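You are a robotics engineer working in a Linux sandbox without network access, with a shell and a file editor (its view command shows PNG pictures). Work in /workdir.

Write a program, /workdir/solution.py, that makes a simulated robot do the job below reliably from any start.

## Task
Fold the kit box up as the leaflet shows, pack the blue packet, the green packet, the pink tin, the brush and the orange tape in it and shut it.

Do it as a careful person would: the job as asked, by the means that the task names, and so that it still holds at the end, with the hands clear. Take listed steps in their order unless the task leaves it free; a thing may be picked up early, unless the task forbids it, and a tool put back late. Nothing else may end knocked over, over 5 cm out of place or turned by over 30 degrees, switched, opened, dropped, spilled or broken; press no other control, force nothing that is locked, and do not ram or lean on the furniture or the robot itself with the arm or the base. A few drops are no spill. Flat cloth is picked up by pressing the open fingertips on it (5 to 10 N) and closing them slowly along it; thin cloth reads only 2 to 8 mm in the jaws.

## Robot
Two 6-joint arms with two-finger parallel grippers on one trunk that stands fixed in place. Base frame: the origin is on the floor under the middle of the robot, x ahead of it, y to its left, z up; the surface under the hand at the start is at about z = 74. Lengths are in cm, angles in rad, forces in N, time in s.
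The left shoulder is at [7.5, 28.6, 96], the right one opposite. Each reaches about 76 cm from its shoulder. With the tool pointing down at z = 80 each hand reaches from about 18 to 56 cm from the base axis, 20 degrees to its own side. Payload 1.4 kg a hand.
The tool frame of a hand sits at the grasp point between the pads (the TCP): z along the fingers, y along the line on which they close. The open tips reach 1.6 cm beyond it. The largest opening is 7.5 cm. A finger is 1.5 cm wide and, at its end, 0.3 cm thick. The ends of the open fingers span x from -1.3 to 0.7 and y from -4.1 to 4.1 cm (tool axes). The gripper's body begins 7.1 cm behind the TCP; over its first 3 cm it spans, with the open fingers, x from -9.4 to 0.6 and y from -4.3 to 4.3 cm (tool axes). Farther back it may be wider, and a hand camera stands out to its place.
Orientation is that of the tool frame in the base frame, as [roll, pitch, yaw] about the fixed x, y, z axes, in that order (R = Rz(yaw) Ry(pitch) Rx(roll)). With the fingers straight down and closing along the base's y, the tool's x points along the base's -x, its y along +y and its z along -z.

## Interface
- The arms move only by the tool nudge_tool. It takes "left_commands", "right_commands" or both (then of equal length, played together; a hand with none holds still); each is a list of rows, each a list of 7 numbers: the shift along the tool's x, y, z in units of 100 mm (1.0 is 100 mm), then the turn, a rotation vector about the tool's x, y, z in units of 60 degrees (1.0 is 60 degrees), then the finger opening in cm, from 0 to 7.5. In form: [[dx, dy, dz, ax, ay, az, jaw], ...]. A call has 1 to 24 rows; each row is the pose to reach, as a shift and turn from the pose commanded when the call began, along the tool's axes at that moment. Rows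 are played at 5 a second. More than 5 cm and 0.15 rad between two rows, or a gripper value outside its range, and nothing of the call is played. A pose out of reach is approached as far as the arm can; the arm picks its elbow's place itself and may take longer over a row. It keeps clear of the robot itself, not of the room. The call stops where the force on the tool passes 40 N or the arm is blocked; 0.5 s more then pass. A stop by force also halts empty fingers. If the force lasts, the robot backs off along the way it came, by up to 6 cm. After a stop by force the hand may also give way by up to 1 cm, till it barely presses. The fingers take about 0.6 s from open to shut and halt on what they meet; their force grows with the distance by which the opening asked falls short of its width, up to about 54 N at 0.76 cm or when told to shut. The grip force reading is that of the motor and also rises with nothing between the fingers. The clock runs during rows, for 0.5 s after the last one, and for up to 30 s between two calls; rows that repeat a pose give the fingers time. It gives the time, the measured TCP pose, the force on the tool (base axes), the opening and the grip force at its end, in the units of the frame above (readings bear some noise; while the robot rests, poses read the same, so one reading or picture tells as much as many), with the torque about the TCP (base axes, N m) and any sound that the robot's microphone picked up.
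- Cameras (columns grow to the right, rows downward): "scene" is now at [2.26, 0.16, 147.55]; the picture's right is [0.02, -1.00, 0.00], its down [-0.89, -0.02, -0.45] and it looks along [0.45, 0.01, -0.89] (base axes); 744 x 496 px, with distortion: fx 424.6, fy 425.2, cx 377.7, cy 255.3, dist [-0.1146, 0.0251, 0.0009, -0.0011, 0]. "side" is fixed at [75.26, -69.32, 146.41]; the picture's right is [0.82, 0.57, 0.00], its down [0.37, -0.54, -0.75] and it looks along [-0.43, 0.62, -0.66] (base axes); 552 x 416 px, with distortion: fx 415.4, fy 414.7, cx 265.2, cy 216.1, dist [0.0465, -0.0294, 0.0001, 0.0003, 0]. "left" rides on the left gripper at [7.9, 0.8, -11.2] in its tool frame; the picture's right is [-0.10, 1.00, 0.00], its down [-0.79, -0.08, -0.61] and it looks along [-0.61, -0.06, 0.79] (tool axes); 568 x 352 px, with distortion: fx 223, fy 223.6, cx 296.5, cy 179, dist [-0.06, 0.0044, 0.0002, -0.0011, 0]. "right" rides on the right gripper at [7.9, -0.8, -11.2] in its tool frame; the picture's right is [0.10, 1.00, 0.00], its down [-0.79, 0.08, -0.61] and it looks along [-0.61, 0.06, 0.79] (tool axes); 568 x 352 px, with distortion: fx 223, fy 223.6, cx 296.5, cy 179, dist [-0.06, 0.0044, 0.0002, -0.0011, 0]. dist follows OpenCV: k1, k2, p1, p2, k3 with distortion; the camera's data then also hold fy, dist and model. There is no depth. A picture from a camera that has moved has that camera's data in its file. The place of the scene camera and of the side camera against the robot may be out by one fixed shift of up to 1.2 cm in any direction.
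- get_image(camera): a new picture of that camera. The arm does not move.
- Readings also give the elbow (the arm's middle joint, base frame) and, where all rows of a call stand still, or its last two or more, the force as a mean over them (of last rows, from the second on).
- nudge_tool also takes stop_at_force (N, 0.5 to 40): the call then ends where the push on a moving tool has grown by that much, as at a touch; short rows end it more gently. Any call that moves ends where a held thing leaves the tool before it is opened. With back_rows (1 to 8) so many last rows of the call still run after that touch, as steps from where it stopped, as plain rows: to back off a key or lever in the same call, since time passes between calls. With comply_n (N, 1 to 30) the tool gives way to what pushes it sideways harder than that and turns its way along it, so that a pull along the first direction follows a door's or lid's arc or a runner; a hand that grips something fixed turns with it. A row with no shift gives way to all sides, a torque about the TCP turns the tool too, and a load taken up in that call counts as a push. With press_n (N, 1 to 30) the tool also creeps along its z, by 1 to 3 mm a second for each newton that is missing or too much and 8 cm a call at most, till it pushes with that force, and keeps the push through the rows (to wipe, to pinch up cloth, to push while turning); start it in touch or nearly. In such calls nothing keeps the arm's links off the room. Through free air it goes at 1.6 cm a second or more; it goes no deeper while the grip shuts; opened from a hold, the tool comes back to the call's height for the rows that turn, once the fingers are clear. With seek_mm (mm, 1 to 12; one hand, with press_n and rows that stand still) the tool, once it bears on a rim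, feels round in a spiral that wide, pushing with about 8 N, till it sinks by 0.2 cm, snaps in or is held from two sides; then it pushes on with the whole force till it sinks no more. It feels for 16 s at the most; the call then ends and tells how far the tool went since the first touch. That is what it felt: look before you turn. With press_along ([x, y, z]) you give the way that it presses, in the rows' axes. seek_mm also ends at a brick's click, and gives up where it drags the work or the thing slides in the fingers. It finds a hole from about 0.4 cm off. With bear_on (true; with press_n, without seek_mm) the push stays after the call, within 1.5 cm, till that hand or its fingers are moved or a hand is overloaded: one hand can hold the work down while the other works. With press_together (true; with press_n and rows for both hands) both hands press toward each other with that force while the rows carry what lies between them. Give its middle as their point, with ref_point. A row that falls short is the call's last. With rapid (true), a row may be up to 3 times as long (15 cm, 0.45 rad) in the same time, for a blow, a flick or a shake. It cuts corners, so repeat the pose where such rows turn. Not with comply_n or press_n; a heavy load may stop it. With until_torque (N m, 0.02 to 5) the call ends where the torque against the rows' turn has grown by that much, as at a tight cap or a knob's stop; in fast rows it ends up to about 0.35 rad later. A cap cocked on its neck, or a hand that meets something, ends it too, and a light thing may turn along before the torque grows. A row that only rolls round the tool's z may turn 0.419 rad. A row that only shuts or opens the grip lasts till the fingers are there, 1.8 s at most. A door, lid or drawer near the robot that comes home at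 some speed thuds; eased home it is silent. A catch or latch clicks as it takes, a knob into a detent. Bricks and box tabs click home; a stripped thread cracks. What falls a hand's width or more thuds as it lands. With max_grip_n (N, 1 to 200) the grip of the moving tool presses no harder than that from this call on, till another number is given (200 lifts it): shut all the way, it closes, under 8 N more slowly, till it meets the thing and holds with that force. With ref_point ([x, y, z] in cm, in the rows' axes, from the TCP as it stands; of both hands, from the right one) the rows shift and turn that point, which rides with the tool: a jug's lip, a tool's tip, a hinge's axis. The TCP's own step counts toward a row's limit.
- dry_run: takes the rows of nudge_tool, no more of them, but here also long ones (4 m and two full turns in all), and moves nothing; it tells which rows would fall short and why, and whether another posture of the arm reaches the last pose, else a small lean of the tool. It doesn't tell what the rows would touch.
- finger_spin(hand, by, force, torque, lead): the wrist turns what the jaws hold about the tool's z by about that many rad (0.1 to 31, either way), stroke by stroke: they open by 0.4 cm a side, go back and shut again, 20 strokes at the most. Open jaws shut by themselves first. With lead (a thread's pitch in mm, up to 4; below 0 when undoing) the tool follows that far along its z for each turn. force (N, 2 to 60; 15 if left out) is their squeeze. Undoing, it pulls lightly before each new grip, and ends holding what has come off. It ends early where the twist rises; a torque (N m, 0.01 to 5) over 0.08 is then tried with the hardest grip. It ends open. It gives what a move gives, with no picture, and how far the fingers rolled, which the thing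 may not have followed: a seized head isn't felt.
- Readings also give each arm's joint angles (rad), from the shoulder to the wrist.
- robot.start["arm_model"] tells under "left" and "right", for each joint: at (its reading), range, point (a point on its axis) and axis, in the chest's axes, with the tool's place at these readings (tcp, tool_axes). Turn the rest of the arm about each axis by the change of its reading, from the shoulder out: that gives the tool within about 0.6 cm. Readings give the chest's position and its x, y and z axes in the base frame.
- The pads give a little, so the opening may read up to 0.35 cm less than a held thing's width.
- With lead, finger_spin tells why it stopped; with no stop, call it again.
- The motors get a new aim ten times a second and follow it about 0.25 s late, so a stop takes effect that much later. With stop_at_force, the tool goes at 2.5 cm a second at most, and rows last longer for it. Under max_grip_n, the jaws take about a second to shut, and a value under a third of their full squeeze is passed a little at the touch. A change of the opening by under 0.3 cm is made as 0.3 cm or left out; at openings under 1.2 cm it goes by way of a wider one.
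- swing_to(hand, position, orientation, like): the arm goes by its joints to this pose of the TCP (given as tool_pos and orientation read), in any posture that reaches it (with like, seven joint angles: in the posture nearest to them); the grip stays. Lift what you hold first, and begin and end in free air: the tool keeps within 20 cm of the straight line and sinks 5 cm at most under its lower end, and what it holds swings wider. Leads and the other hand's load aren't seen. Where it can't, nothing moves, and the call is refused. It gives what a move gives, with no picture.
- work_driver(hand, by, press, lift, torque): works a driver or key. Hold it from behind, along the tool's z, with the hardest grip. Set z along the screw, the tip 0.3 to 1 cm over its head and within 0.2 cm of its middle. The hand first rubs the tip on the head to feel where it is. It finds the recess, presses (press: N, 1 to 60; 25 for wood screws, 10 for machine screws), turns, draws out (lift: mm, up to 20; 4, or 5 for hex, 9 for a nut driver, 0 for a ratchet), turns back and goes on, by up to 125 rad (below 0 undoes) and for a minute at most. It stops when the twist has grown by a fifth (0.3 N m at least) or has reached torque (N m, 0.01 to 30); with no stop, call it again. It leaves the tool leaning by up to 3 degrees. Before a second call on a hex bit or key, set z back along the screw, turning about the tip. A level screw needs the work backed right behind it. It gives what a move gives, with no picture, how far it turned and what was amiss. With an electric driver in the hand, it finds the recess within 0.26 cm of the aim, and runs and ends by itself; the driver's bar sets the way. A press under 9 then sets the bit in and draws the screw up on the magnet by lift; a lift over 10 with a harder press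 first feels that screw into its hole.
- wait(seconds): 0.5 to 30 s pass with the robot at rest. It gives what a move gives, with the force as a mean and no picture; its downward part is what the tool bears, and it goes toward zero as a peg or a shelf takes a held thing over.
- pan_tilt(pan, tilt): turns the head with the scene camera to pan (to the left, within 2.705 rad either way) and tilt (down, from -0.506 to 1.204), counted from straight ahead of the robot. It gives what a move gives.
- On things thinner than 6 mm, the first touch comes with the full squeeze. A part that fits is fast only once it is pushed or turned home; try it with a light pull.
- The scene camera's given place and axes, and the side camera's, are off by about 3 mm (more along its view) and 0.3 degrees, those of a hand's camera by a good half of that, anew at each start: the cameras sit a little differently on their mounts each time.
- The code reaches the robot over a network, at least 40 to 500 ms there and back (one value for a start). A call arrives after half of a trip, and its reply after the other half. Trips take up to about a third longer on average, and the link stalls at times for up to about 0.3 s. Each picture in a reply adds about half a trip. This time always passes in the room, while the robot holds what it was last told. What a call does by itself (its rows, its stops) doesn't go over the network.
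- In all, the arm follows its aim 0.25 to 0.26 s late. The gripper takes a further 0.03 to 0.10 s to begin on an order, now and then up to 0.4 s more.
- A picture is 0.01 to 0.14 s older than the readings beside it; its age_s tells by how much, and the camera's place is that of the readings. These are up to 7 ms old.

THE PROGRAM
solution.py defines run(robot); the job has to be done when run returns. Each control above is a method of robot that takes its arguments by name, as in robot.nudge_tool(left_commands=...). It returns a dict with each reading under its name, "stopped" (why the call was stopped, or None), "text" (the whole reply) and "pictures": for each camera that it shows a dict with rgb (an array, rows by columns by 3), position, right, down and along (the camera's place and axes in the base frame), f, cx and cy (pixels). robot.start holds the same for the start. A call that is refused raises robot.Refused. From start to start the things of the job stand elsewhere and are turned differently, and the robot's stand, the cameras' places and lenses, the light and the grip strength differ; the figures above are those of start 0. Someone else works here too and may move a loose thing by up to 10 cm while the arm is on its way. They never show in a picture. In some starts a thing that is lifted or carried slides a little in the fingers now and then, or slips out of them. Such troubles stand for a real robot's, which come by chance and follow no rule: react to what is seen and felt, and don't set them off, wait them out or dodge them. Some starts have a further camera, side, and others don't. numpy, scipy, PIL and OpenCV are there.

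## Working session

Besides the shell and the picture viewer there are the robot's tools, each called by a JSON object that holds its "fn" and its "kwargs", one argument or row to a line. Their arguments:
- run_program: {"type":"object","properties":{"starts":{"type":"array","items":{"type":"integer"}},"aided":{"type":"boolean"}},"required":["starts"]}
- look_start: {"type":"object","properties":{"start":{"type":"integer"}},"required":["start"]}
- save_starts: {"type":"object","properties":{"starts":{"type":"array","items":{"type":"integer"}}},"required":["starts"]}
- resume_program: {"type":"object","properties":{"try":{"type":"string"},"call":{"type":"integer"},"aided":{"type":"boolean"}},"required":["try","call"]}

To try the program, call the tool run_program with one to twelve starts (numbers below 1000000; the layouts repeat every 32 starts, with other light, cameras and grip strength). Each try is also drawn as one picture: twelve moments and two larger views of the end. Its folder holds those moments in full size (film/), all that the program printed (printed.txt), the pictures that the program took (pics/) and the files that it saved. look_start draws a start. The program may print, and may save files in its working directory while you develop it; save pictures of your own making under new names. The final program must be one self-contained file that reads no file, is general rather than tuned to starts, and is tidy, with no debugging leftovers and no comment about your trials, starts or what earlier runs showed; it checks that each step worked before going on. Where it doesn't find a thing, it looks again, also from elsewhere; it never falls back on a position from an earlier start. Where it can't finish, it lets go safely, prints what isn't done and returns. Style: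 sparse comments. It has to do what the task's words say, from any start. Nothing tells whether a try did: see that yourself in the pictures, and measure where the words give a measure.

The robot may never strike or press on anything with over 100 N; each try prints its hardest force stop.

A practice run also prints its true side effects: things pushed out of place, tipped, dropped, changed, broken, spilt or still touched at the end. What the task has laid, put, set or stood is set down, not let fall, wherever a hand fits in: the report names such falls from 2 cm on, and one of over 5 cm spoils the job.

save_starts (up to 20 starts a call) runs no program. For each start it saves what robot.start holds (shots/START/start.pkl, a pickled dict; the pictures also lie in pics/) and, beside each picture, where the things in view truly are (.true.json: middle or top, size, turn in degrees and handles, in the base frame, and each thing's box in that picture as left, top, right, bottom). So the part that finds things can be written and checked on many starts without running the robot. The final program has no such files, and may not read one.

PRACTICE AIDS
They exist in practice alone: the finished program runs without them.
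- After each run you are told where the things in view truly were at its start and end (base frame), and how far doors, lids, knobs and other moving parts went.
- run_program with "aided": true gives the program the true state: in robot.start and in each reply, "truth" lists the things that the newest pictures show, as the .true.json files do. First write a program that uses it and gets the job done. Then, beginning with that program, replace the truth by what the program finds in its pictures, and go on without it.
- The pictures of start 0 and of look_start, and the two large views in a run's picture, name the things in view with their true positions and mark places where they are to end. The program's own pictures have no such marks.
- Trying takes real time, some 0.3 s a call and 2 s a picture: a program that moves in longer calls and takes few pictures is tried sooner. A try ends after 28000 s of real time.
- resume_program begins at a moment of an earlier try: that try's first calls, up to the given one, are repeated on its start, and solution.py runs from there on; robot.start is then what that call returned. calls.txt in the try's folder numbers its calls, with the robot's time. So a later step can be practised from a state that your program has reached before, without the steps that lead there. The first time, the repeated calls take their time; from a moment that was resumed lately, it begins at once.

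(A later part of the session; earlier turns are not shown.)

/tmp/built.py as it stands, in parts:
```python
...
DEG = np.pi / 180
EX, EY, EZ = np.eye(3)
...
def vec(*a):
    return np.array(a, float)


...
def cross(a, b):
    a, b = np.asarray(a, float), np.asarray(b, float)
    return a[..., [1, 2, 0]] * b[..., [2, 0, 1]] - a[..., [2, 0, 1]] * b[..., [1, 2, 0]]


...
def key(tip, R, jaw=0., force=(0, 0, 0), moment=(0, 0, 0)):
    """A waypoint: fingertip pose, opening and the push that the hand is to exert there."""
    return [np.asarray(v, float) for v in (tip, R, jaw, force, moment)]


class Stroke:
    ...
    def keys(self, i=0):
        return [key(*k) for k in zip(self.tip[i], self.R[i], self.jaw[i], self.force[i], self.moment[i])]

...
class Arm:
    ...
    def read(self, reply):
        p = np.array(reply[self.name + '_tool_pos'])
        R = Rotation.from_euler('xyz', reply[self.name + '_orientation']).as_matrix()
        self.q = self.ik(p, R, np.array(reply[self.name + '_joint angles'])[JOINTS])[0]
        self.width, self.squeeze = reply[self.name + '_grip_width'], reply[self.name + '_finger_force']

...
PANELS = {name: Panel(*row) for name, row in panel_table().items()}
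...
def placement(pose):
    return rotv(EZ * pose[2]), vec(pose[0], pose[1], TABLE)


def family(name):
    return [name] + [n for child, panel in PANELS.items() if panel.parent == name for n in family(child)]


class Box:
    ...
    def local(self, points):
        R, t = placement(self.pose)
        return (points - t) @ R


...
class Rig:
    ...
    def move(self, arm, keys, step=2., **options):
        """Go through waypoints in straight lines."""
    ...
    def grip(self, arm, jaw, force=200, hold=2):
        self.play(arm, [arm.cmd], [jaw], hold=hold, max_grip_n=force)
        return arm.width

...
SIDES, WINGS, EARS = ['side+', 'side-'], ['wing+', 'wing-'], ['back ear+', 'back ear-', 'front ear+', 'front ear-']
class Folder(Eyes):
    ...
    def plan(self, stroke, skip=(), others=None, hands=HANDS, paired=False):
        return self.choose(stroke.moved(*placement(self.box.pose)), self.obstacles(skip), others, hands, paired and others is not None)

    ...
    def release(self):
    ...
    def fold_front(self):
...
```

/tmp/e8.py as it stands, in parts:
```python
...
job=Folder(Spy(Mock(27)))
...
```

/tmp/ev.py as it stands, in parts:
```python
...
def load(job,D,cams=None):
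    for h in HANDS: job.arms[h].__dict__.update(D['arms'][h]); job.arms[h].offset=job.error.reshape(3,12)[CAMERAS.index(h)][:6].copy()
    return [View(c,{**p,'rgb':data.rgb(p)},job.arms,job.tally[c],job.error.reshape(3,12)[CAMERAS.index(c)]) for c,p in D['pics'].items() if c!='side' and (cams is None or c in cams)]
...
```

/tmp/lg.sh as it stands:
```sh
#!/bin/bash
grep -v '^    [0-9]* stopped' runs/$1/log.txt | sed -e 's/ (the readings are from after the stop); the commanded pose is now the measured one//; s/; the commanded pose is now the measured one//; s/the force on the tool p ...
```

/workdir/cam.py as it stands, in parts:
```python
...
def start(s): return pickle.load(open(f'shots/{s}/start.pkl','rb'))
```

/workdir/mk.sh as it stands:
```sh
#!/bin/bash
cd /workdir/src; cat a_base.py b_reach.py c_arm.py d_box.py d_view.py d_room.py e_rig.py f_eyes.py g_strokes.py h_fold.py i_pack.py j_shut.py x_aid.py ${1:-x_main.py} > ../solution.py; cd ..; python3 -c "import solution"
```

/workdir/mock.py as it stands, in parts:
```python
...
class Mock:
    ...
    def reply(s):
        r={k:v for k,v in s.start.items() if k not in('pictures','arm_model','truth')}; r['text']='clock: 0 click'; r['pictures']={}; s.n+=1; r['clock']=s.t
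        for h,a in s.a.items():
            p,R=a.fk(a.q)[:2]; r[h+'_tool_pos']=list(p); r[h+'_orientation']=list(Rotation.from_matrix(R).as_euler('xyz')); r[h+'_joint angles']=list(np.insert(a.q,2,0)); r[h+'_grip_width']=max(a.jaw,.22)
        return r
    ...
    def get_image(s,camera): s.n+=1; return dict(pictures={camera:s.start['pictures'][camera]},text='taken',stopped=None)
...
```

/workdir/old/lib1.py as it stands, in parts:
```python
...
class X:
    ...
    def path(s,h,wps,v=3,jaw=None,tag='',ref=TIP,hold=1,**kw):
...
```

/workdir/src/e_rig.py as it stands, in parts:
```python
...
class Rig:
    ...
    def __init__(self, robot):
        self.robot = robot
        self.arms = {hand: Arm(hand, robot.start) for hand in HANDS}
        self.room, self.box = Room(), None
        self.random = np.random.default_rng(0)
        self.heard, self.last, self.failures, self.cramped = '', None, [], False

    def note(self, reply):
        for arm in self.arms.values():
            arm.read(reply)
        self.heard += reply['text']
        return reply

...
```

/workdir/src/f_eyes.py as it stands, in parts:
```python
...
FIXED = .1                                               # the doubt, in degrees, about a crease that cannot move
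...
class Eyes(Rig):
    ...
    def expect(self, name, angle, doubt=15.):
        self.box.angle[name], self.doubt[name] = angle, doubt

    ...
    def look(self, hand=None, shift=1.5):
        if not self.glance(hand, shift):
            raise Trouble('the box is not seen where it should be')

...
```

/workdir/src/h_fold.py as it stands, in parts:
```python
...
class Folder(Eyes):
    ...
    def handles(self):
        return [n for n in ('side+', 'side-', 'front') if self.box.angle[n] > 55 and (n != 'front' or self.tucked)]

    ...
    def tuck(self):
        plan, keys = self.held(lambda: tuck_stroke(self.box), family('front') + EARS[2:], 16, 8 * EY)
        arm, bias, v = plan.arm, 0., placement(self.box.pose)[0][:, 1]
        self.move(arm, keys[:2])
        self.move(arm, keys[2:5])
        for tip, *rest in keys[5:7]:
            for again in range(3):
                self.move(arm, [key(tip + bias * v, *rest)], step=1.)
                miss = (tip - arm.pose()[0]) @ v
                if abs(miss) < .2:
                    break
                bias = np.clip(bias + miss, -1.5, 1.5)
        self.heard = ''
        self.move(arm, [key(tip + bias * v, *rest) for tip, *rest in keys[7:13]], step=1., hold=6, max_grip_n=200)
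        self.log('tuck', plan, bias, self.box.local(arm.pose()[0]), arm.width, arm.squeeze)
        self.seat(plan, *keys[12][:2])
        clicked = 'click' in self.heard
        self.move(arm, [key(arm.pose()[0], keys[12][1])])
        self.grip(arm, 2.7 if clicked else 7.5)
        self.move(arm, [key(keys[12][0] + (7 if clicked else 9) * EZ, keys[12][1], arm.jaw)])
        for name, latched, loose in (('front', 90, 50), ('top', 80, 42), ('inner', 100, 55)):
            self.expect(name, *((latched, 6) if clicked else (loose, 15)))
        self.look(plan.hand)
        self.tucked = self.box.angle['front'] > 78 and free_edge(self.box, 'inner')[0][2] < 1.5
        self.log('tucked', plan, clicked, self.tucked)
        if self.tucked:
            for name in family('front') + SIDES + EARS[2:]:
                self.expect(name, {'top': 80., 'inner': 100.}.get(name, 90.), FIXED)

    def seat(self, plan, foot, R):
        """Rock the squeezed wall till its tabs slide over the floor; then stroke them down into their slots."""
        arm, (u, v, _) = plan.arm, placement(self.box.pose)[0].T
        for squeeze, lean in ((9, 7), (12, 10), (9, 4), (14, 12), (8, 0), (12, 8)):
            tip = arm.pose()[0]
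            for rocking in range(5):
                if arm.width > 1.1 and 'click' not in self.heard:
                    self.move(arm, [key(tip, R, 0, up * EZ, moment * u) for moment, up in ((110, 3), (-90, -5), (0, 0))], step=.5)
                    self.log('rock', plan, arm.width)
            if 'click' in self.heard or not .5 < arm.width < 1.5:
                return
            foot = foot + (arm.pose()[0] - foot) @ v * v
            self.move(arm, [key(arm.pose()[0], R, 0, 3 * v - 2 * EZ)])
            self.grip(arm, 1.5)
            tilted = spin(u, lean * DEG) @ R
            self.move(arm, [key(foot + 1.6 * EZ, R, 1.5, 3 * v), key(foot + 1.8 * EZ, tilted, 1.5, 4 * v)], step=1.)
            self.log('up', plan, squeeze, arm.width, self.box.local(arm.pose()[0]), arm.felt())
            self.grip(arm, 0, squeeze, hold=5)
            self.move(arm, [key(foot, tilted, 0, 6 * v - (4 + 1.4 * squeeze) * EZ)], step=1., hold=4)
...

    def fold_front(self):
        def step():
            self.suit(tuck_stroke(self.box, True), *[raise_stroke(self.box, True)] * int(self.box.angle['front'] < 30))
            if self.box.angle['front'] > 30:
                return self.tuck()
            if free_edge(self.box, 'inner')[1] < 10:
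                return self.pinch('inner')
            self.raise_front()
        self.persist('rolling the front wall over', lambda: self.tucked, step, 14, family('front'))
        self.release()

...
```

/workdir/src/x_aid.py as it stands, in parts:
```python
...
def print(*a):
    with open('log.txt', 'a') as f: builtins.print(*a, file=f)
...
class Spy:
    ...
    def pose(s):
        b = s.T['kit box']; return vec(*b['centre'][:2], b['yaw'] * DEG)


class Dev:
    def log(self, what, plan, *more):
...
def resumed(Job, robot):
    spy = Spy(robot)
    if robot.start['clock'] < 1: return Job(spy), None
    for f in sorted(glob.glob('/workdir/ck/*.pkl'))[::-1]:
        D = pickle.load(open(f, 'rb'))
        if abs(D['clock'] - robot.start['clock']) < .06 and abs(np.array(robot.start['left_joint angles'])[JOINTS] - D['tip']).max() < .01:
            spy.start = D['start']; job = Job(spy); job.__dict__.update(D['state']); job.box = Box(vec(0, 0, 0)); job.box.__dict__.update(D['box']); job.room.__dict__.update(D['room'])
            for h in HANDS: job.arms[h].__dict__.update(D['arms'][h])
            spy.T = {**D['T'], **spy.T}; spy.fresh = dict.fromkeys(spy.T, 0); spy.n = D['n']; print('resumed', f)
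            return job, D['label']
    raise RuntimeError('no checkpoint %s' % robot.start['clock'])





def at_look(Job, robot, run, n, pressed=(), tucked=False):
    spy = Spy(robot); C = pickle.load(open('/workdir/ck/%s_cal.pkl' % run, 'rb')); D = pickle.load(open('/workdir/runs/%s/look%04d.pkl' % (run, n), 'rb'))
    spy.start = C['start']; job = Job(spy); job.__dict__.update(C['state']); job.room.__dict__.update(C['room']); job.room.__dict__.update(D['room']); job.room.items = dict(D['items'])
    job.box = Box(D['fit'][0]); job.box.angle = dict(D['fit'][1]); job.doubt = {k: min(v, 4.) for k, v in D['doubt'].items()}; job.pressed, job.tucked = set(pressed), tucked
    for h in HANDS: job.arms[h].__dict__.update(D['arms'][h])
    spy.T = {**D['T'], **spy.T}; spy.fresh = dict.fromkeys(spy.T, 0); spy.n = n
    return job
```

```bash
cd /workdir; cat src/d_room.py src/f_eyes.py
```

```text
# ---------------------------------------------------------------- the table and what is on it

# length, width, height of the coloured part, tone
ITEMS = {'blue packet': (8., 4.5, 1.8, (-.3, .45)), 'green packet': (6.5, 4., 1.8, (-.26, -1.)), 'pink tin': (4.6, 4.6, .5, (.6, .3)),
         'brush': (8., 3., 1.8, (.12, -.2)), 'orange tape': (5., 5., 1.8, (.52, -.6))}
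CELL, LEVEL = .25, TABLE + .9
CHART = np.stack(np.meshgrid(np.arange(10, 112, CELL), np.arange(-76, 76, CELL), 0., indexing='ij'), -1)[:, :, 0]
SHEET, SLOPE = (42.5, 31.5), 75 * DEG                    # the leaflet on its stand


def disc(radius):
    return cv2.getStructuringElement(cv2.MORPH_ELLIPSE, (2 * int(radius / CELL) + 1,) * 2)


def opened(chart, radius):
    return cv2.morphologyEx(np.float32(chart), cv2.MORPH_OPEN, disc(radius))


def closed(chart, radius):
    return cv2.morphologyEx(np.float32(chart), cv2.MORPH_CLOSE, disc(radius))


def on_sheet(across, up):
    return along(across, EY) + along(up, vec(np.cos(SLOPE), 0, np.sin(SLOPE)))


def placed(points, poses):
    return points @ np.swapaxes(spin(EZ, poses[..., 2]), -1, -2) + (poses * vec(1, 1, 0) + TABLE * EZ)[..., None, :]


def charted(view, points):
    """The cells of the chart, as pixels, in front of which a view shows the points."""
    shadow = view.C + along((view.C[2] - LEVEL) / np.maximum(view.C[2] - points[..., 2], 1), points - view.C)
    return (shadow - CHART[0, 0])[..., 1::-1] / CELL


def girth(name, grow=0.):
    """Points round an item's foot."""
    length, width = ITEMS[name][:2]
    round_ = along(np.cos(np.arange(24) * np.pi / 12), EX) + along(np.sin(np.arange(24) * np.pi / 12), EY)
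    return (round_ if length == width else round_ / abs(round_).max(1)[:, None]) * (vec(length, width, 0) / 2 + grow)


class Room:
    """The table's edges, the leaflet's pose and those of the items, as last seen."""

    def __init__(self):
        self.near, self.far, self.right, self.left = -99., 199., -199., 199.
        self.leaflet, self.items, self.handled, self.stowed = None, {}, set(), set()
        self.bare = np.zeros(CHART.shape[:2], np.uint8)

    def survey(self, view, random):
        self.bare |= opened(view.likeness(CHART + TABLE * EZ, 1) > .3, 1.) > 0
        count, labels, stats = cv2.connectedComponentsWithStats(self.bare)[:3]
        top = CHART[(stats[:, 4] > 1500)[labels] & (labels > 0)]
        if len(top) < 8000:
            return False
        (self.near, self.right, _), (self.far, self.left, _) = np.percentile(top, (.05, 99.95), axis=0)

        w, (across, up) = SHEET[0] / 2, grid(np.linspace(-1, 1, 15), (.4, 1.2, 3, 7, 12, 18))
        edge, rise = grid((-1, 1), np.arange(1, 14))
        paper = np.vstack([on_sheet(across * (w - .5), up), on_sheet(edge * (w - 1.3), rise)])
        around = np.vstack([on_sheet(across * w, 0) - along(up / 4 + .3, EX), on_sheet(edge * (w + .7), rise)])

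        def score(poses):
            seen = view.likeness(placed(paper, poses), 1)
            beside = view.likeness(placed(around, poses), 1)
            return beside.clip(-.3).sum(1) - np.maximum(seen, 3 * seen).sum(1) - 999 * (poses[:, 0] > self.far - 10)

        crowd = random.uniform((self.near + 20, self.right + w, -.4), (self.far - 10, self.left - w, .4), (1500, 3))
        pose, best = search(score, crowd, vec(1.5, 2, .06), random, 9)
        self.best = best
        if best > 150:
            self.leaflet = pose
        return self.leaflet is not None

    def evidence(self, view, box):
        """For each item a chart of what speaks for it (1) and against it (-1)."""
        pixels = view.pixels(CHART + LEVEL * EZ)
        tone, light, free = pick(view.tone, pixels), pick(view.maps, pixels)[..., 2], pick(np.float32(~view.robot), pixels) > .9

        def behind(shapes):
            mask = np.zeros(light.shape, np.uint8)
            for corners in shapes:
                cv2.fillConvexPoly(mask, cv2.convexHull(np.round(charted(view, corners)).astype(np.int32)), 1)
            return cv2.dilate(mask, disc(.4)) > 0

        R, t = stacked_frames(box.pose, box.angles())
        panels = [panel.corners @ R.T + t for panel, R, t in zip(PANELS.values(), R[0], t[0])]
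        free &= ~behind([np.maximum(corners, (0, -999, TABLE + 2.5)) for corners in panels if corners[:, 2].max() > TABLE + 3])
        x, y = CHART[..., 0], CHART[..., 1]
        around = behind([placed(on_sheet(*grid(vec(-.5, .5) * SHEET[0], (0, SHEET[1]))), self.leaflet)])
        around |= (x < self.near - 4) | (x > self.far) | (y < self.right) | (y > self.left)
        tones = np.vstack([[item[3] for item in ITEMS.values()], TONES * vec(1, 1.2, 1)[:, None]])
        off = dict(zip([*ITEMS, 'grey', 'card', 'table'], norm(tone - tones[:, None, None].astype(np.float32))))
        grey, brush = off.pop('grey'), off.pop('brush')
        signs = {name: np.clip((np.min([v for n, v in off.items() if n != name], 0) - off[name]) / .15, -1, 1) for name in off}
        coloured = np.max([signs[name] for name in ITEMS if name in signs], 0) > 0
        bare = free & (off['table'] < .15)
        dark = np.median(light[bare]) - light if bare.any() else 0 * light
        ground = opened(light, .4)
        sunken = (closed(ground, 1.8) - ground) * ('brush' in self.handled)
        signs = {name: signs[name] * np.clip((grey - .08) / .12, 0, 1) for name in ITEMS if name in signs}
        signs = {name: np.maximum(sign, 2 * closed(sign > .1, 2.2) - 1) for name, sign in signs.items()}
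        signs['brush'] = np.where(behind(panels), (sunken - .2) / .1, np.minimum((off['table'] - .19) / .07, (dark - .1) / .1)).clip(-1, 1)
        signs['brush'][(closed(coloured, 1.) > 0) | (x < self.near) | ('brush' in self.stowed) & ~behind(panels[:1])] = -1
        return {name: smooth(np.where(around, -1, sign) * free, 1.) for name, sign in signs.items()}

    def spot(self, view, box, random):
        """The poses of the items that a view shows well enough, on the table or on the card."""
        found = {}; self.misfit = {}; self.maps = self.evidence(view, box)
        for name, signs in self.maps.items():
            height = ITEMS[name][2]
            points = np.array([[girth(name, grow) + z * EZ for z in (1.8 - height, 1.8)] for grow in (-1, -.45, .45, .9)])

            def marks(poses):
                seen = pick(signs, charted(view, placed(points.reshape(-1, 3), poses))).reshape(-1, *points.shape[:-1]).min(2)
                return seen[:, :2].mean((1, 2)), -seen[:, 2:].mean((1, 2))

            peaks, crowd = smooth(signs, 4) - smooth(signs, 12) / 2, []
            for k in range(4):
                i, j = np.unravel_index(peaks.argmax(), peaks.shape)
                crowd.append(CHART[i, j] + random.normal(size=(60, 3)) * vec(.8, .8, 3))
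                peaks[max(i - 16, 0):i + 16, max(j - 16, 0):j + 16] = -9
            pose = search(lambda poses: np.average(marks(poses), 0, (3, 2)), np.vstack(crowd), vec(.5, .5, .15), random, 8)[0]
            self.misfit[name] = np.ravel(marks(pose[None])), pose
            inside, outside = marks(pose[None])
            if inside > .12 and outside > .35 and inside + outside > 1.05:
                found[name] = pose
        return found

    def gap(self, balls):
        """The gap between covered arms and the leaflet or the wall beside the table."""
        gaps = self.left + 1 - balls[..., 1]
        if self.leaflet is not None:
            R, t = placement(self.leaflet)
            x, y, z = np.moveaxis((balls - t) @ R, -1, 0)
            beyond = np.stack([z * np.cos(SLOPE) - x * np.sin(SLOPE), abs(y) - SHEET[0] / 2, z - SHEET[1]], -1)
            gaps = np.minimum(gaps, norm(beyond.clip(0)) + np.minimum(beyond.max(-1), 0))
        return (gaps - RADII).min(-1) - .5

    def footing(self, tip, R, jaw, force):
        """How well the table bears fingertips that press down, or feel their way along it."""
        inside = tip[..., 0] - self.near - 1.5 - abs(R[..., 0, 1]) * jaw / 2
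        return np.where((force[..., 2] < -2.5) & (tip[..., 2] < TABLE + 2.5), 2 * inside, 9).min(-1)

    def rim_gap(self, points):
        """How far points are inside the table's edges and in front of the leaflet."""
        R, t = placement(self.leaflet)
        (x, y), (ahead, aside) = points.T[:2], ((points - t) @ R).T[:2]
        return np.minimum.reduce([x - self.near, self.left - y, y - self.right, np.maximum(-ahead, abs(aside) - SHEET[0] / 2)])

    def top(self, name, pose):
        return placed(np.vstack([girth(name), 0 * EZ]) + 1.8 * EZ, pose)

    def loose(self, skip=()):
        return np.vstack([self.top(name, pose) for name, pose in self.items.items() if name not in skip] + [np.zeros((0, 3))])

    def poise(self, rims, pose, contents):
        """How much nearer to the table's edge the box could safely lie."""
        return min(rims[:, 0].mean() - 6, pose[0] - (9 if contents else 6)) - self.near

    def fit(self, rims, contents):
        """How much room the box has to spare, on the table and among the things."""
        low, loose = rims[rims[:, 2] < TABLE + 2.5][::2, :2], self.loose(contents)[:, :2]
        return min(self.rim_gap(np.maximum(rims, (self.near + 9, -999, 0))).min() - 1.5, norm(low[:, None] - loose).min(initial=9) - .8)

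# ---------------------------------------------------------------- watching the box

MOUNT = np.r_[[.13] * 3, [.17 * DEG] * 3]
UNKNOWN = np.r_[[DEG] * 6, [.6] * 3, [.3 * DEG] * 3, [2 * DEG] * 6, MOUNT, [2 * DEG] * 6, MOUNT]
UNSTEADY = np.r_[vec(.1, .1, .1, .3, .3, .3) * DEG, MOUNT / 6]
GROUPS = [['side+'], ['side-'], ['front', 'top', 'inner'], ['back', 'lid'], ['wing+'], ['wing-'], ['flap']] + [[n] for n in NAMES if 'ear' in n]
FIXED = .1                                               # the doubt, in degrees, about a crease that cannot move


def least(name):
    return -50 if 'ear' in name else -10 if name in ('back', 'lid') else -2


class Eyes(Rig):
    """Keeps the box's pose and angles, and the errors of the cameras and joints, fitted to the pictures."""

    def __init__(self, robot):
        super().__init__(robot)
        self.tally = {camera: np.zeros((160, 160)) for camera in CAMERAS}
        self.error, self.spread = np.zeros(36), np.diag(UNKNOWN ** 2)
        self.doubt, self.pressed, self.tucked = dict.fromkeys(PANELS, FIXED), set(), False

    def view(self, camera, reply=None):
        picture = (reply or self.robot.get_image(camera=camera))['pictures'][camera]
        return View(camera, picture, self.arms, self.tally[camera], self.error.reshape(3, 12)[CAMERAS.index(camera)])

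    def expect(self, name, angle, doubt=15.):
        self.box.angle[name], self.doubt[name] = angle, doubt

    def probes(self, view):
        """Points that should look like card (1) or not (-1), on the panels whose angles are sure."""
        sure = ~KIN[[self.doubt[name] > (3 if name in ('back', 'lid') else 8) for name in NAMES]].any(0)
        outline = Outline(view, self.box.pose, self.box.angles(), np.flatnonzero(sure[OWNER])[::2])
        point, normal, free = outline.point[0], outline.normal[0], outline.free[0]
        points = [point[~free][::2]] + [point[free] + k * normal[free] for k in (-.3, -1.2, .3, 1.2)]
        return np.vstack(points), np.repeat((.6, 1, 1, -1, -1), [len(p) for p in points])

    def locate(self, views, shift):
        """Search for the box's pose within about so many cm; gives how well the best one fits."""
        probes = [(view, self.box.local(points), signs) for view in views for points, signs in [self.probes(view)]]
        spread, old = shift * vec(1, 1, .04), self.box.pose

        def score(poses):
            return sum(view.likeness(placed(points, poses), 0) @ signs for view, points, signs in probes) - dot(*[(poses - old) / spread] * 2)

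        crowd = old + spread * self.random.normal(size=(int(150 * shift), 3))
        self.box.pose, best = search(score, np.vstack([old, crowd]), spread * .8 / shift ** .5, self.random)
        return best

    def align(self, view):
        """A first guess of the errors of a hand that is not calibrated yet."""
        (points, signs), own = self.probes(view), np.repeat(CAMERAS, 12) == view.camera
        root = np.linalg.cholesky(self.spread[own][:, own])

        def score(draws):
            twist = draws @ (view.twists @ root).T
            return view.likeness((points - view.C - twist[:, None, :3]) @ rotv(twist[:, 3:]) + view.C, 0) @ signs - dot(draws, draws) / 2

        return own * np.tile(root @ search(score, self.random.normal(size=(600, 12)), .5, self.random, 8)[0], 3)

    def scan(self, views, group, expected):
        """Try other angles for a group of creases; gives how far that changed them."""
        index, doubt = [NAMES.index(name) for name in group], np.array([self.doubt[name] for name in group])
        old, chosen = self.box.angles(), np.flatnonzero(KIN[index[0]][OWNER])[::2]
        low, high = least(group[0]), 112

        def score(values):
            angles = np.repeat(old, len(values), 0)
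            angles[:, index] = values
            far = dot(*[(values - expected[index]) / np.maximum(doubt, 4)] * 2)
            return (sum(Outline(view, self.box.pose, angles, chosen).support(2 if view.arm else 1) for view in views)
                    - 4 * np.log(1 + far / 2) - 99 * ((values < low) | (values > high)).any(1))

        if len(group) == 1:
            crowd, rounds = np.arange(low, high, 3.)[:, None], 1
        else:
            draws = self.random.normal(size=(300 if doubt.max() > 5 else 60, len(group)))
            draws[::2] *= 2.5
            crowd, rounds = np.clip(expected[index] + np.maximum(doubt, 3) * draws, low, high), 3
        best = search(score, np.vstack([old[0, index], crowd]), 3., self.random, rounds)[0]
        self.box.angle.update(zip(group, best))
        return abs(best - old[0, index]).max()

    def refine(self, views, angles, guess):
        """Fit everything to the edges; also gives the share of the box's contour that is seen where it should be."""
        n, noise = len(NAMES), np.zeros(12 * len(views))
        x, mean = np.r_[self.box.pose, guess, self.box.angles()[0], noise], np.r_[self.box.pose, self.error, angles, noise]
        doubt = np.maximum(list(self.doubt.values()), np.minimum(abs(self.box.angles()[0] - angles), 10))
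        known = np.diag(np.r_[.7, .7, .03, UNKNOWN, doubt, np.tile(UNSTEADY, len(views))] ** -2.)
        known[3:39, 3:39] = np.linalg.inv(self.spread)
        for reach in (5, 4, 3, 2):
            angles, rows = x[None, 39:39 + n], []
            R, t = (a[0] for a in stacked_frames(x[:3], angles))
            axes, creases = turned(R, [p.axis for p in PANELS.values()]), turned(R, [p.crease for p in PANELS.values()]) + t
            for k, view in enumerate(views):
                lasting, passing = 3 + 12 * CAMERAS.index(view.camera) + np.arange(12), 39 + n + 12 * k + np.arange(12)
                view.place(x[lasting] + x[passing])
                outline = Outline(view, x[:3], angles)
                (offset, clarity), point, normal = outline.offsets(reach + 2 * bool(view.arm)), outline.point[0], outline.normal[0]
                J, contour = np.zeros((len(point), len(x))), outline.free[0] & ~HINGED
                J[:, :3] = np.c_[normal[:, :2], cross(point - vec(*x[:2], 0), normal)[:, 2]]
                J[:, lasting] = J[:, passing] = -np.c_[normal, cross(point - view.C, normal)] @ view.twists
                J[:, 40:39 + n] = (dot(cross(axes, point[:, None] - creases), normal[:, None]) * KIN.T[OWNER])[:, 1:] * DEG
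                sigma = np.hypot(outline.scale[0], np.where(contour, .06, .13))
                rows.append((J / sigma[:, None], offset / sigma, clarity, contour))
            J, offset, clarity, contour = (np.concatenate(a) for a in zip(*rows))
            step = np.zeros(len(x))
            for width in np.maximum(reach / vec(1.5, 2.5, 3.5), 1.2):
                weight = .4 * np.clip(clarity, 0, 1.5) * (clarity > .15) / (1 + ((offset - J @ step) / width) ** 2) ** 2
                total = known + J.T @ (J * weight[:, None])
                step = np.linalg.solve(total, J.T @ (weight * offset) - known @ (x - mean))
            x = x + step
        seen = contour & (abs(clarity) > .3)
        return x, np.linalg.inv(total), ((clarity > .3) & (abs(offset - J @ step) < 2))[seen].sum() / (seen.sum() + 5)

    def fit(self, views, shift, learn=False):
        """Update the box, and if wanted the errors, from pictures; gives whether they agree with the result."""
        pose, angles, guess = self.box.pose, self.box.angles()[0], self.error
        self.locate(views[:1] if learn else views, shift)
        for view in views[1:] if learn else ():
            guess = guess + self.align(view)
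        free = [name for name in NAMES if self.doubt[name] > FIXED]
        for again in range(3):
            groups = [[name for name in group if name in free] for group in GROUPS]
            change = max([self.scan(views, group, angles) for group in groups if group], default=0)
            if again and change < 7:
                break
            x, spread, self.share = self.refine(views, angles, guess)
            self.box.pose = x[:3]
            self.box.angle.update({name: x[39 + NAMES.index(name)] for name in free})
        if self.share < .6:
            self.box.pose, self.box.angle = pose, dict(zip(NAMES, angles))
            return False
        for name in free:
            i = 39 + NAMES.index(name)
            self.expect(name, np.clip(x[i], least(name), 115), spread[i, i] ** .5 + FIXED)
        if learn:
            self.error, self.spread = x[3:39], spread[3:39, 3:39]
            for arm, error in zip(self.arms.values(), self.error.reshape(3, 12)[1:, :6]):
                arm.way, arm.offset = arm.way + error - arm.offset, error
        return True

    def glance(self, hand=None, shift=1.5, learn=False):
        """Look with the head and a hand; gives whether the box was made out."""
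        self.doubt = {name: np.hypot(doubt, 1.5 * (doubt > FIXED)) for name, doubt in self.doubt.items()}
        self.views = [self.view(camera) for camera in ('scene', hand) if camera]
        if not (self.fit(self.views, shift, learn) or self.fit(self.views, 7, learn)):
            return False
        self.room.items.update(self.room.spot(self.views[0], self.box, self.random))
        return True

    def look(self, hand=None, shift=1.5):
        if not self.glance(hand, shift):
            raise Trouble('the box is not seen where it should be')

    def viewpoint(self, arm, target, tilt=.3, roll=0.):
        """Take a hand to about the target, its camera looking outward from there."""
        shoulder = vec(6, 30 * arm.side, target[2])
        out, (back, up, share) = unit(target - shoulder), grid((0, 3, 6, 10, 15), (0, 3, 7), (1, .5))
        R = rotv(cross(out, EZ) * tilt) @ spin(EZ, roll * share * arm.side) @ frame(-EZ, -out)
        stroke = Stroke([key(target - along(back, out) + along(up, EZ), R, 3.)], (back + up) / 4 - share)
        self.begin(self.choose(stroke, self.obstacles(), hands=[arm.name]))

    def stand_back(self):
        for arm in sorted(self.arms.values(), key=lambda arm: -arm.planned()[0][2]):
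            self.park(arm)

    def review(self):
        """Look from wherever it takes to make out the box again."""
        self.stand_back()
        if self.glance(shift=6):
            return
        self.doubt = {name: 20. if doubt > FIXED else doubt for name, doubt in self.doubt.items()}
        for arm in self.arms.values():
            self.viewpoint(arm, vec(self.box.pose[0] - 6, self.box.pose[1] + 10 * arm.side, TABLE + 18))
            if self.glance(arm.name, 4):
                return

    def find_blank(self):
        self.room.survey(self.view('scene', self.robot.start), self.random)
        self.stand_back()
        for pan, tilt in ((0, 1.07), (0, .9), (.3, 1.07), (-.3, 1.07)):
            self.robot.pan_tilt(pan=pan, tilt=tilt)
            view, guesses = self.view('scene'), []
            for x, y, yaw in zip(*grid([43], (-12, 12), (0, np.pi))):
                self.box = Box((x, y, yaw))
                guesses.append((self.locate([view], 9), tuple(self.box.pose)))
            self.box = Box(max(guesses)[1])
            if self.room.survey(view, self.random) and self.glance(learn=True):
                return
        raise Trouble('the blank and the leaflet are not found')

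    def calibrate(self):
        """Both hands look at the flat blank from several sides, which shows the errors of their joints."""
        for arm in self.arms.values():
            good = 0
            for x, y, z, tilt, roll in ((-4, 16, 16, .2, 0), (-6, 13, 12, .3, 1.1), (6, 14, 14, .6, -.9), (-8, 18, 10, 0, -.5),
                                        (-10, -3, 12, .3, .6), (-2, 3, 11, .5, -.4), (-8, 8, 18, .1, .3), (0, 10, 15, .3, -.2)):
                if good < 6:
                    self.viewpoint(arm, self.box.world(8 * EY) + vec(x, y * arm.side, z), tilt, roll)
                    good += self.glance(arm.name, learn=True)
            if good < 3:
                raise Trouble(f'the {arm.name} camera does not make out the blank')
```

```bash
cd /workdir; python3 - <<'E'
import sys; sys.path.append('/tmp'); from sub import *
s=open(H).read()
a=s.index("        self.heard = ''\n        self.move(arm, [key(tip + bias * v"); b=s.index("    def fold_front(self):")
s=s[:a]+'''        self.move(arm, [key(tip + bias * v, *rest) for tip, *rest in keys[7:13]], step=1., hold=6, max_grip_n=200)
        self.log('tuck', plan, bias, self.box.local(arm.pose()[0]), arm.width, arm.squeeze)
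        self.seat(arm, *keys[12][:2], keys[13][1])
        self.move(arm, [key(*arm.pose(), arm.jaw)])
        self.grip(arm, 2.7 if self.clicked else 7.5)
        self.move(arm, [key(keys[14][0] + (0 if self.clicked else 2) * EZ, keys[14][1], arm.jaw)])
        for name, latched, loose in (('front', 90, 50), ('top', 88, 42), ('inner', 92, 55)):
            self.expect(name, *((latched, 3) if self.clicked else (loose, 15)))
        self.look(plan.hand)
        self.log('tucked', plan, self.clicked)

    def seat(self, arm, foot, upright, heeled):
        """Rock the squeezed wall till its tabs slide over the floor; then bear on it with the gripper's body and ease the grip."""
        u, heel = placement(self.box.pose)[0][:, 0], heeled @ vec(-8.5, 0, -8.7)
        for press in (26, 29, 24):
            tip = arm.pose()[0]
            for rocking in range(7):
                if arm.width > 1 and not self.clicked:
                    self.move(arm, [key(tip, upright, 0, up * EZ, moment * u) for moment, up in ((110, 3), (-90, -5), (0, 0))], step=.5)
                    self.log('rock', None, arm.width)
            if self.clicked or not .5 < arm.width < 1.3:
                return
            tip = vec(*arm.pose()[0][:2], foot[2])
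            self.move(arm, [key(tip, heeled, 0, -force * EZ, share * force * cross(EZ, heel)) for force, share in ((12, .6), (press, .9))], step=1., hold=3)
            self.log('stroke', None, arm.width, self.box.local(arm.pose()[0]), np.arcsin(arm.pose()[1][2, 0]) / DEG)
            for jaw, force in ((1.6, 200), (0, 10), (1.6, 200)):
                self.grip(arm, jaw, force, hold=4)
                self.log('up', None, arm.width)
                if self.clicked and jaw:
                    return
            self.move(arm, [key(tip, heeled, 1.6), key(tip, upright, 1.6)], step=1.)
            self.grip(arm, 0, hold=4)

'''+s[b:]
s=s.replace("lambda: self.tucked, step, 14, family('front'))\n        self.release()","""lambda: self.clicked, step, 14, family('front'))
        for name in family('front') + SIDES + EARS[2:]:
            self.expect(name, 90., FIXED)
        self.release()""")
s=s.replace("(n != 'front' or self.tucked)","(n != 'front' or self.clicked)")
open(H,'w').write(s)
sub(E,"self.heard, self.last, self.failures, self.cramped = '', None, [], False","self.clicked, self.last, self.failures, self.cramped = False, None, [], False")
sub(E,"self.heard += reply['text']","self.clicked |= 'click' in reply['text']")
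F='/workdir/src/f_eyes.py'
sub(F,"self.doubt, self.pressed, self.tucked = dict.fromkeys(PANELS, FIXED), set(), False","self.doubt, self.pressed = dict.fromkeys(PANELS, FIXED), set()")
sub(F,"""        picture = (reply or self.robot.get_image(camera=camera))['pictures'][camera]
""","""        reply = reply or self.robot.get_image(camera=camera)
        picture, self.clicked = reply['pictures'][camera], self.clicked or 'click' in reply.get('text', '')
""")
X='/workdir/src/x_aid.py'
sub(X,"job.pressed, job.tucked = set(pressed), tucked","job.pressed, job.clicked = set(pressed), tucked")
sub(X,"spy.T = {**D['T'], **spy.T}; spy.fresh = dict.fromkeys(spy.T, 0); spy.n = D['n']","job.clicked |= D['state'].get('tucked', False); spy.T = {**D['T'], **spy.T}; spy.fresh = dict.fromkeys(spy.T, 0); spy.n = D['n']")
E
grep -n "tucked\|heard" src/[a-j]*.py; python3 - <<'E'
import pickle
d=pickle.load(open('/workdir/shots/27/start.pkl','rb')); print(d.keys()); print(d.get('text','')[:1500])
E
cat /tmp/p6.py
```

```text
src/h_fold.py:295:        self.log('tucked', plan, self.clicked)
src/j_shut.py:5:    """Raises the lid and shuts it, its flap tucked in behind the front wall."""
dict_keys(['stopped', 'text', 'clock', 'left_tool_pos', 'left_orientation', 'left_contact_force', 'left_wrist_torque', 'left_grip_width', 'left_finger_force', 'left_joint angles', 'left_elbow', 'right_tool_pos', 'right_orientation', 'right_contact_force', 'right_wrist_torque', 'right_grip_width', 'right_finger_force', 'right_joint angles', 'right_elbow', 'chest position', 'chest axes', 'head pan, tilt', 'pictures', 'arm_model'])
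clock: 0.0
left_tool_pos: [28.81, 42.37, 98.44]
left_orientation: [3.135, -0.01, -3.129]
left_contact_force: [0.5, 0.1, 1.1]
left_wrist_torque: [-0.02, 0.01, 0.01]
left_grip_width: 7.49
left_finger_force: 0.2
left_joint angles: [-0.422, 0.108, 0.0, 1.696, 1.344, 1.583, -0.41]
left_elbow: [10.4, 32.02, 122.2]
right_tool_pos: [23.26, -49.98, 97.54]
right_orientation: [-3.14, 0.0, 3.129]
right_contact_force: [0.0, -0.4, -0.1]
right_wrist_torque: [0.05, -0.01, -0.02]
right_grip_width: 7.49
right_finger_force: 0.0
right_joint angles: [-0.745, 0.086, 0.0, 1.754, 1.299, 1.573, -0.733]
right_elbow: [9.09, -32.89, 122.3]
chest position: [0.0, -0.0, 96.01]
chest axes: [[1.0, 0.0, 0.0], [0.0, 1.0, 0.0], [0.0, 0.0, 1.0]]
head pan, tilt: [0.024, 1.08]

class Trial(Dev, Job):
    pass


def run(robot):
    job = at_look(Trial, robot, '089_start15', 424, SIDES)
    try:
        job.fold_front()
    except Exception:
        import traceback; print(traceback.format_exc()[-600:])
```

```bash
cd /workdir; ./mk.sh /tmp/p6.py
```

```text
(no output)
```

{"fn": "resume_program", "kwargs": {
  "try": "089_start15",
  "call": 424,
  "aided": true
}}

```text
start 15: the program ran to its end; ended at 928 s after 49 calls; force stops 0; side effects: none; picture: runs/108_start15/film.png
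truly, at the start (base frame, cm): kit box middle [42.2, -1.2, 74.1], turned -21.0 degrees; blue packet middle [33.6, -26.2, 74.9], turned 51.0 degrees; kit box inside top [42.3, -1.1, 74.3], turned -21.0 degrees; green packet middle [45.7, -33.4, 74.9], turned 141.0 degrees; pink tin middle [54.9, -23.4, 74.8], turned -99.0 degrees; brush middle [40.7, 37.8, 74.9], turned -4.0 degrees; orange tape middle [50.8, 57.0, 74.9], turned 40.0 degrees; kit box left front ear middle [26.1, -7.5, 74.1], turned to -0.0 degrees (shut 90.0, open 0.0); kit box wall top middle [36.9, -14.8, 74.1], turned to -0.0 degrees (shut 90.0, open 0.0); kit box front wall middle [37.9, -12.2, 74.1], turned to -0.0 degrees (shut 90.0, open 0.0); kit box inner wall middle [35.8, -17.5, 74.1], turned to -0.0 degrees (shut 90.0, open 0.0); kit box left side middle [30.4, 3.4, 74.1], turned to 0.0 degrees (shut 90.0, open 0.0); kit box left back ear middle [34.7, 14.3, 74.1], turned to 0.0 degrees (shut 90.0, open 0.0); kit box right front ear middle [49.7, -16.8, 74.1], turned to -0.0 degrees (shut 90.0, open 0.0); kit box left lid wing middle [39.9, 24.7, 74.1], turned to 0.0 degrees (shut 90.0, open 0.0); kit box right side middle [54.1, -5.9, 74.1], turned to 0.0 degrees (shut 90.0, open 0.0)
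truly, at the end (base frame, cm): kit box middle [40.9, -1.3, 74.2], turned -4.0 degrees; blue packet middle [33.6, -26.2, 74.9], turned 51.0 degrees; kit box inside top [40.9, -1.1, 74.3], turned -4.0 degrees; green packet middle [45.7, -33.4, 74.9], turned 141.0 degrees; pink tin middle [54.9, -23.4, 74.8], turned -99.0 degrees; brush middle [30.2, 43.0, 74.9], turned 24.0 degrees; kit box wall top middle [40.3, -10.1, 79.2], turned to 91.7 degrees (shut 90.0, open 0.0); kit box inner wall middle [40.4, -9.7, 76.7], turned to 87.5 degrees (shut 90.0, open 0.0); kit box front wall middle [40.3, -10.5, 76.7], turned to 89.4 degrees (shut 90.0, open 0.0); kit box left front ear middle [33.1, -9.6, 76.7], turned to 89.6 degrees (shut 90.0, open 0.0); kit box lid middle [42.4, 21.6, 74.1], turned to 0.0 degrees (shut 90.0, open 0.0); kit box right lid wing middle [54.1, 21.2, 74.2], turned to 0.3 degrees (shut 90.0, open 0.0); kit box right front ear middle [47.6, -10.6, 76.7], turned to 89.6 degrees (shut 90.0, open 0.0); kit box left side middle [30.8, -0.6, 76.7], turned to 89.4 degrees (shut 90.0, open 0.0); kit box right back ear middle [48.8, 7.4, 76.7], turned to 82.3 degrees (shut 90.0, open 0.0); kit box back wall middle [41.7, 10.4, 74.2], turned to -0.1 degrees (shut 90.0, open 0.0)
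truly, parts that move: kit box left front ear turns from 90 (shut) to 0 (open) degrees: -0 at the start, -0 to 95.6 on the way, 89.6 at the end; kit box wall top turns from 90 (shut) to 0 (open) degrees: -0 at the start, -0 to 99.8 on the way, 91.7 at the end; kit box front wall turns from 90 (shut) to 0 (open) degrees: -0 at the start, -0.1 to 90.7 on the way, 89.4 at the end; kit box inner wall turns from 90 (shut) to 0 (open) degrees: -0 at the start, -0 to 108 on the way, 87.5 at the end; kit box left side turns from 90 (shut) to 0 (open) degrees: 0 at the start, 0 to 91.5 on the way, 89.4 at the end; kit box left back ear turns from 90 (shut) to 0 (open) degrees: 0 at the start, 0 to 88.5 on the way, 88.5 at the end; kit box right front ear turns from 90 (shut) to 0 (open) degrees: -0 at the start, -0 to 93.3 on the way, 89.6 at the end; kit box left lid wing turns from 90 (shut) to 0 (open) degrees: 0 at the start, 0 to 0.2 on the way, 0.2 at the end
```

```bash
cd /workdir; /tmp/lg.sh 108_start15 200 | head -40
```

```text
434 851s slide l m6.7 [45.6 1.5 -0.1] [41.6 -1.5 -0.1] | [41 -1 -4.] [0.5 0.5 0.3] top 14/10 inn 35/22 s+ 77/86 fe+ 89/84 be+ 82/82 s- 98/87 fe- 90/88 be- 87/88
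454 889s raise r m0.3 | [41 -1 -4.] [0.6 0.6 0.4] fro 44/44 top 44/45 inn 56/55 s+ 85~86 s- 87~87
462 tuck 0.0 [-3.1 -8.1 2.3] 2.02 48.5 f89 t96.1 s160.0
463 rock 1.62 f89 t81.3 s166.8
464 rock 1.37 f90 t72.4 s171.0
465 rock 0.84 f90 t72.2 s180.2
466 stroke 0.84 [-3.7 -8.7 2.4] 25.95 f90 t73.6 s180.3
 467 heard: click, click
467 up 1.54 f90 t91.8 s179.2
472 924s tucked r m1.5 True | [42 -1 -3.] [0.6 0.6 0.6] fro 89/89 top 85/92 inn 176/179 s+ 90~86 fe+ 94/90 s- 90/89
```

```bash
cd /workdir; ./mk.sh
```

```text
(no output)
```

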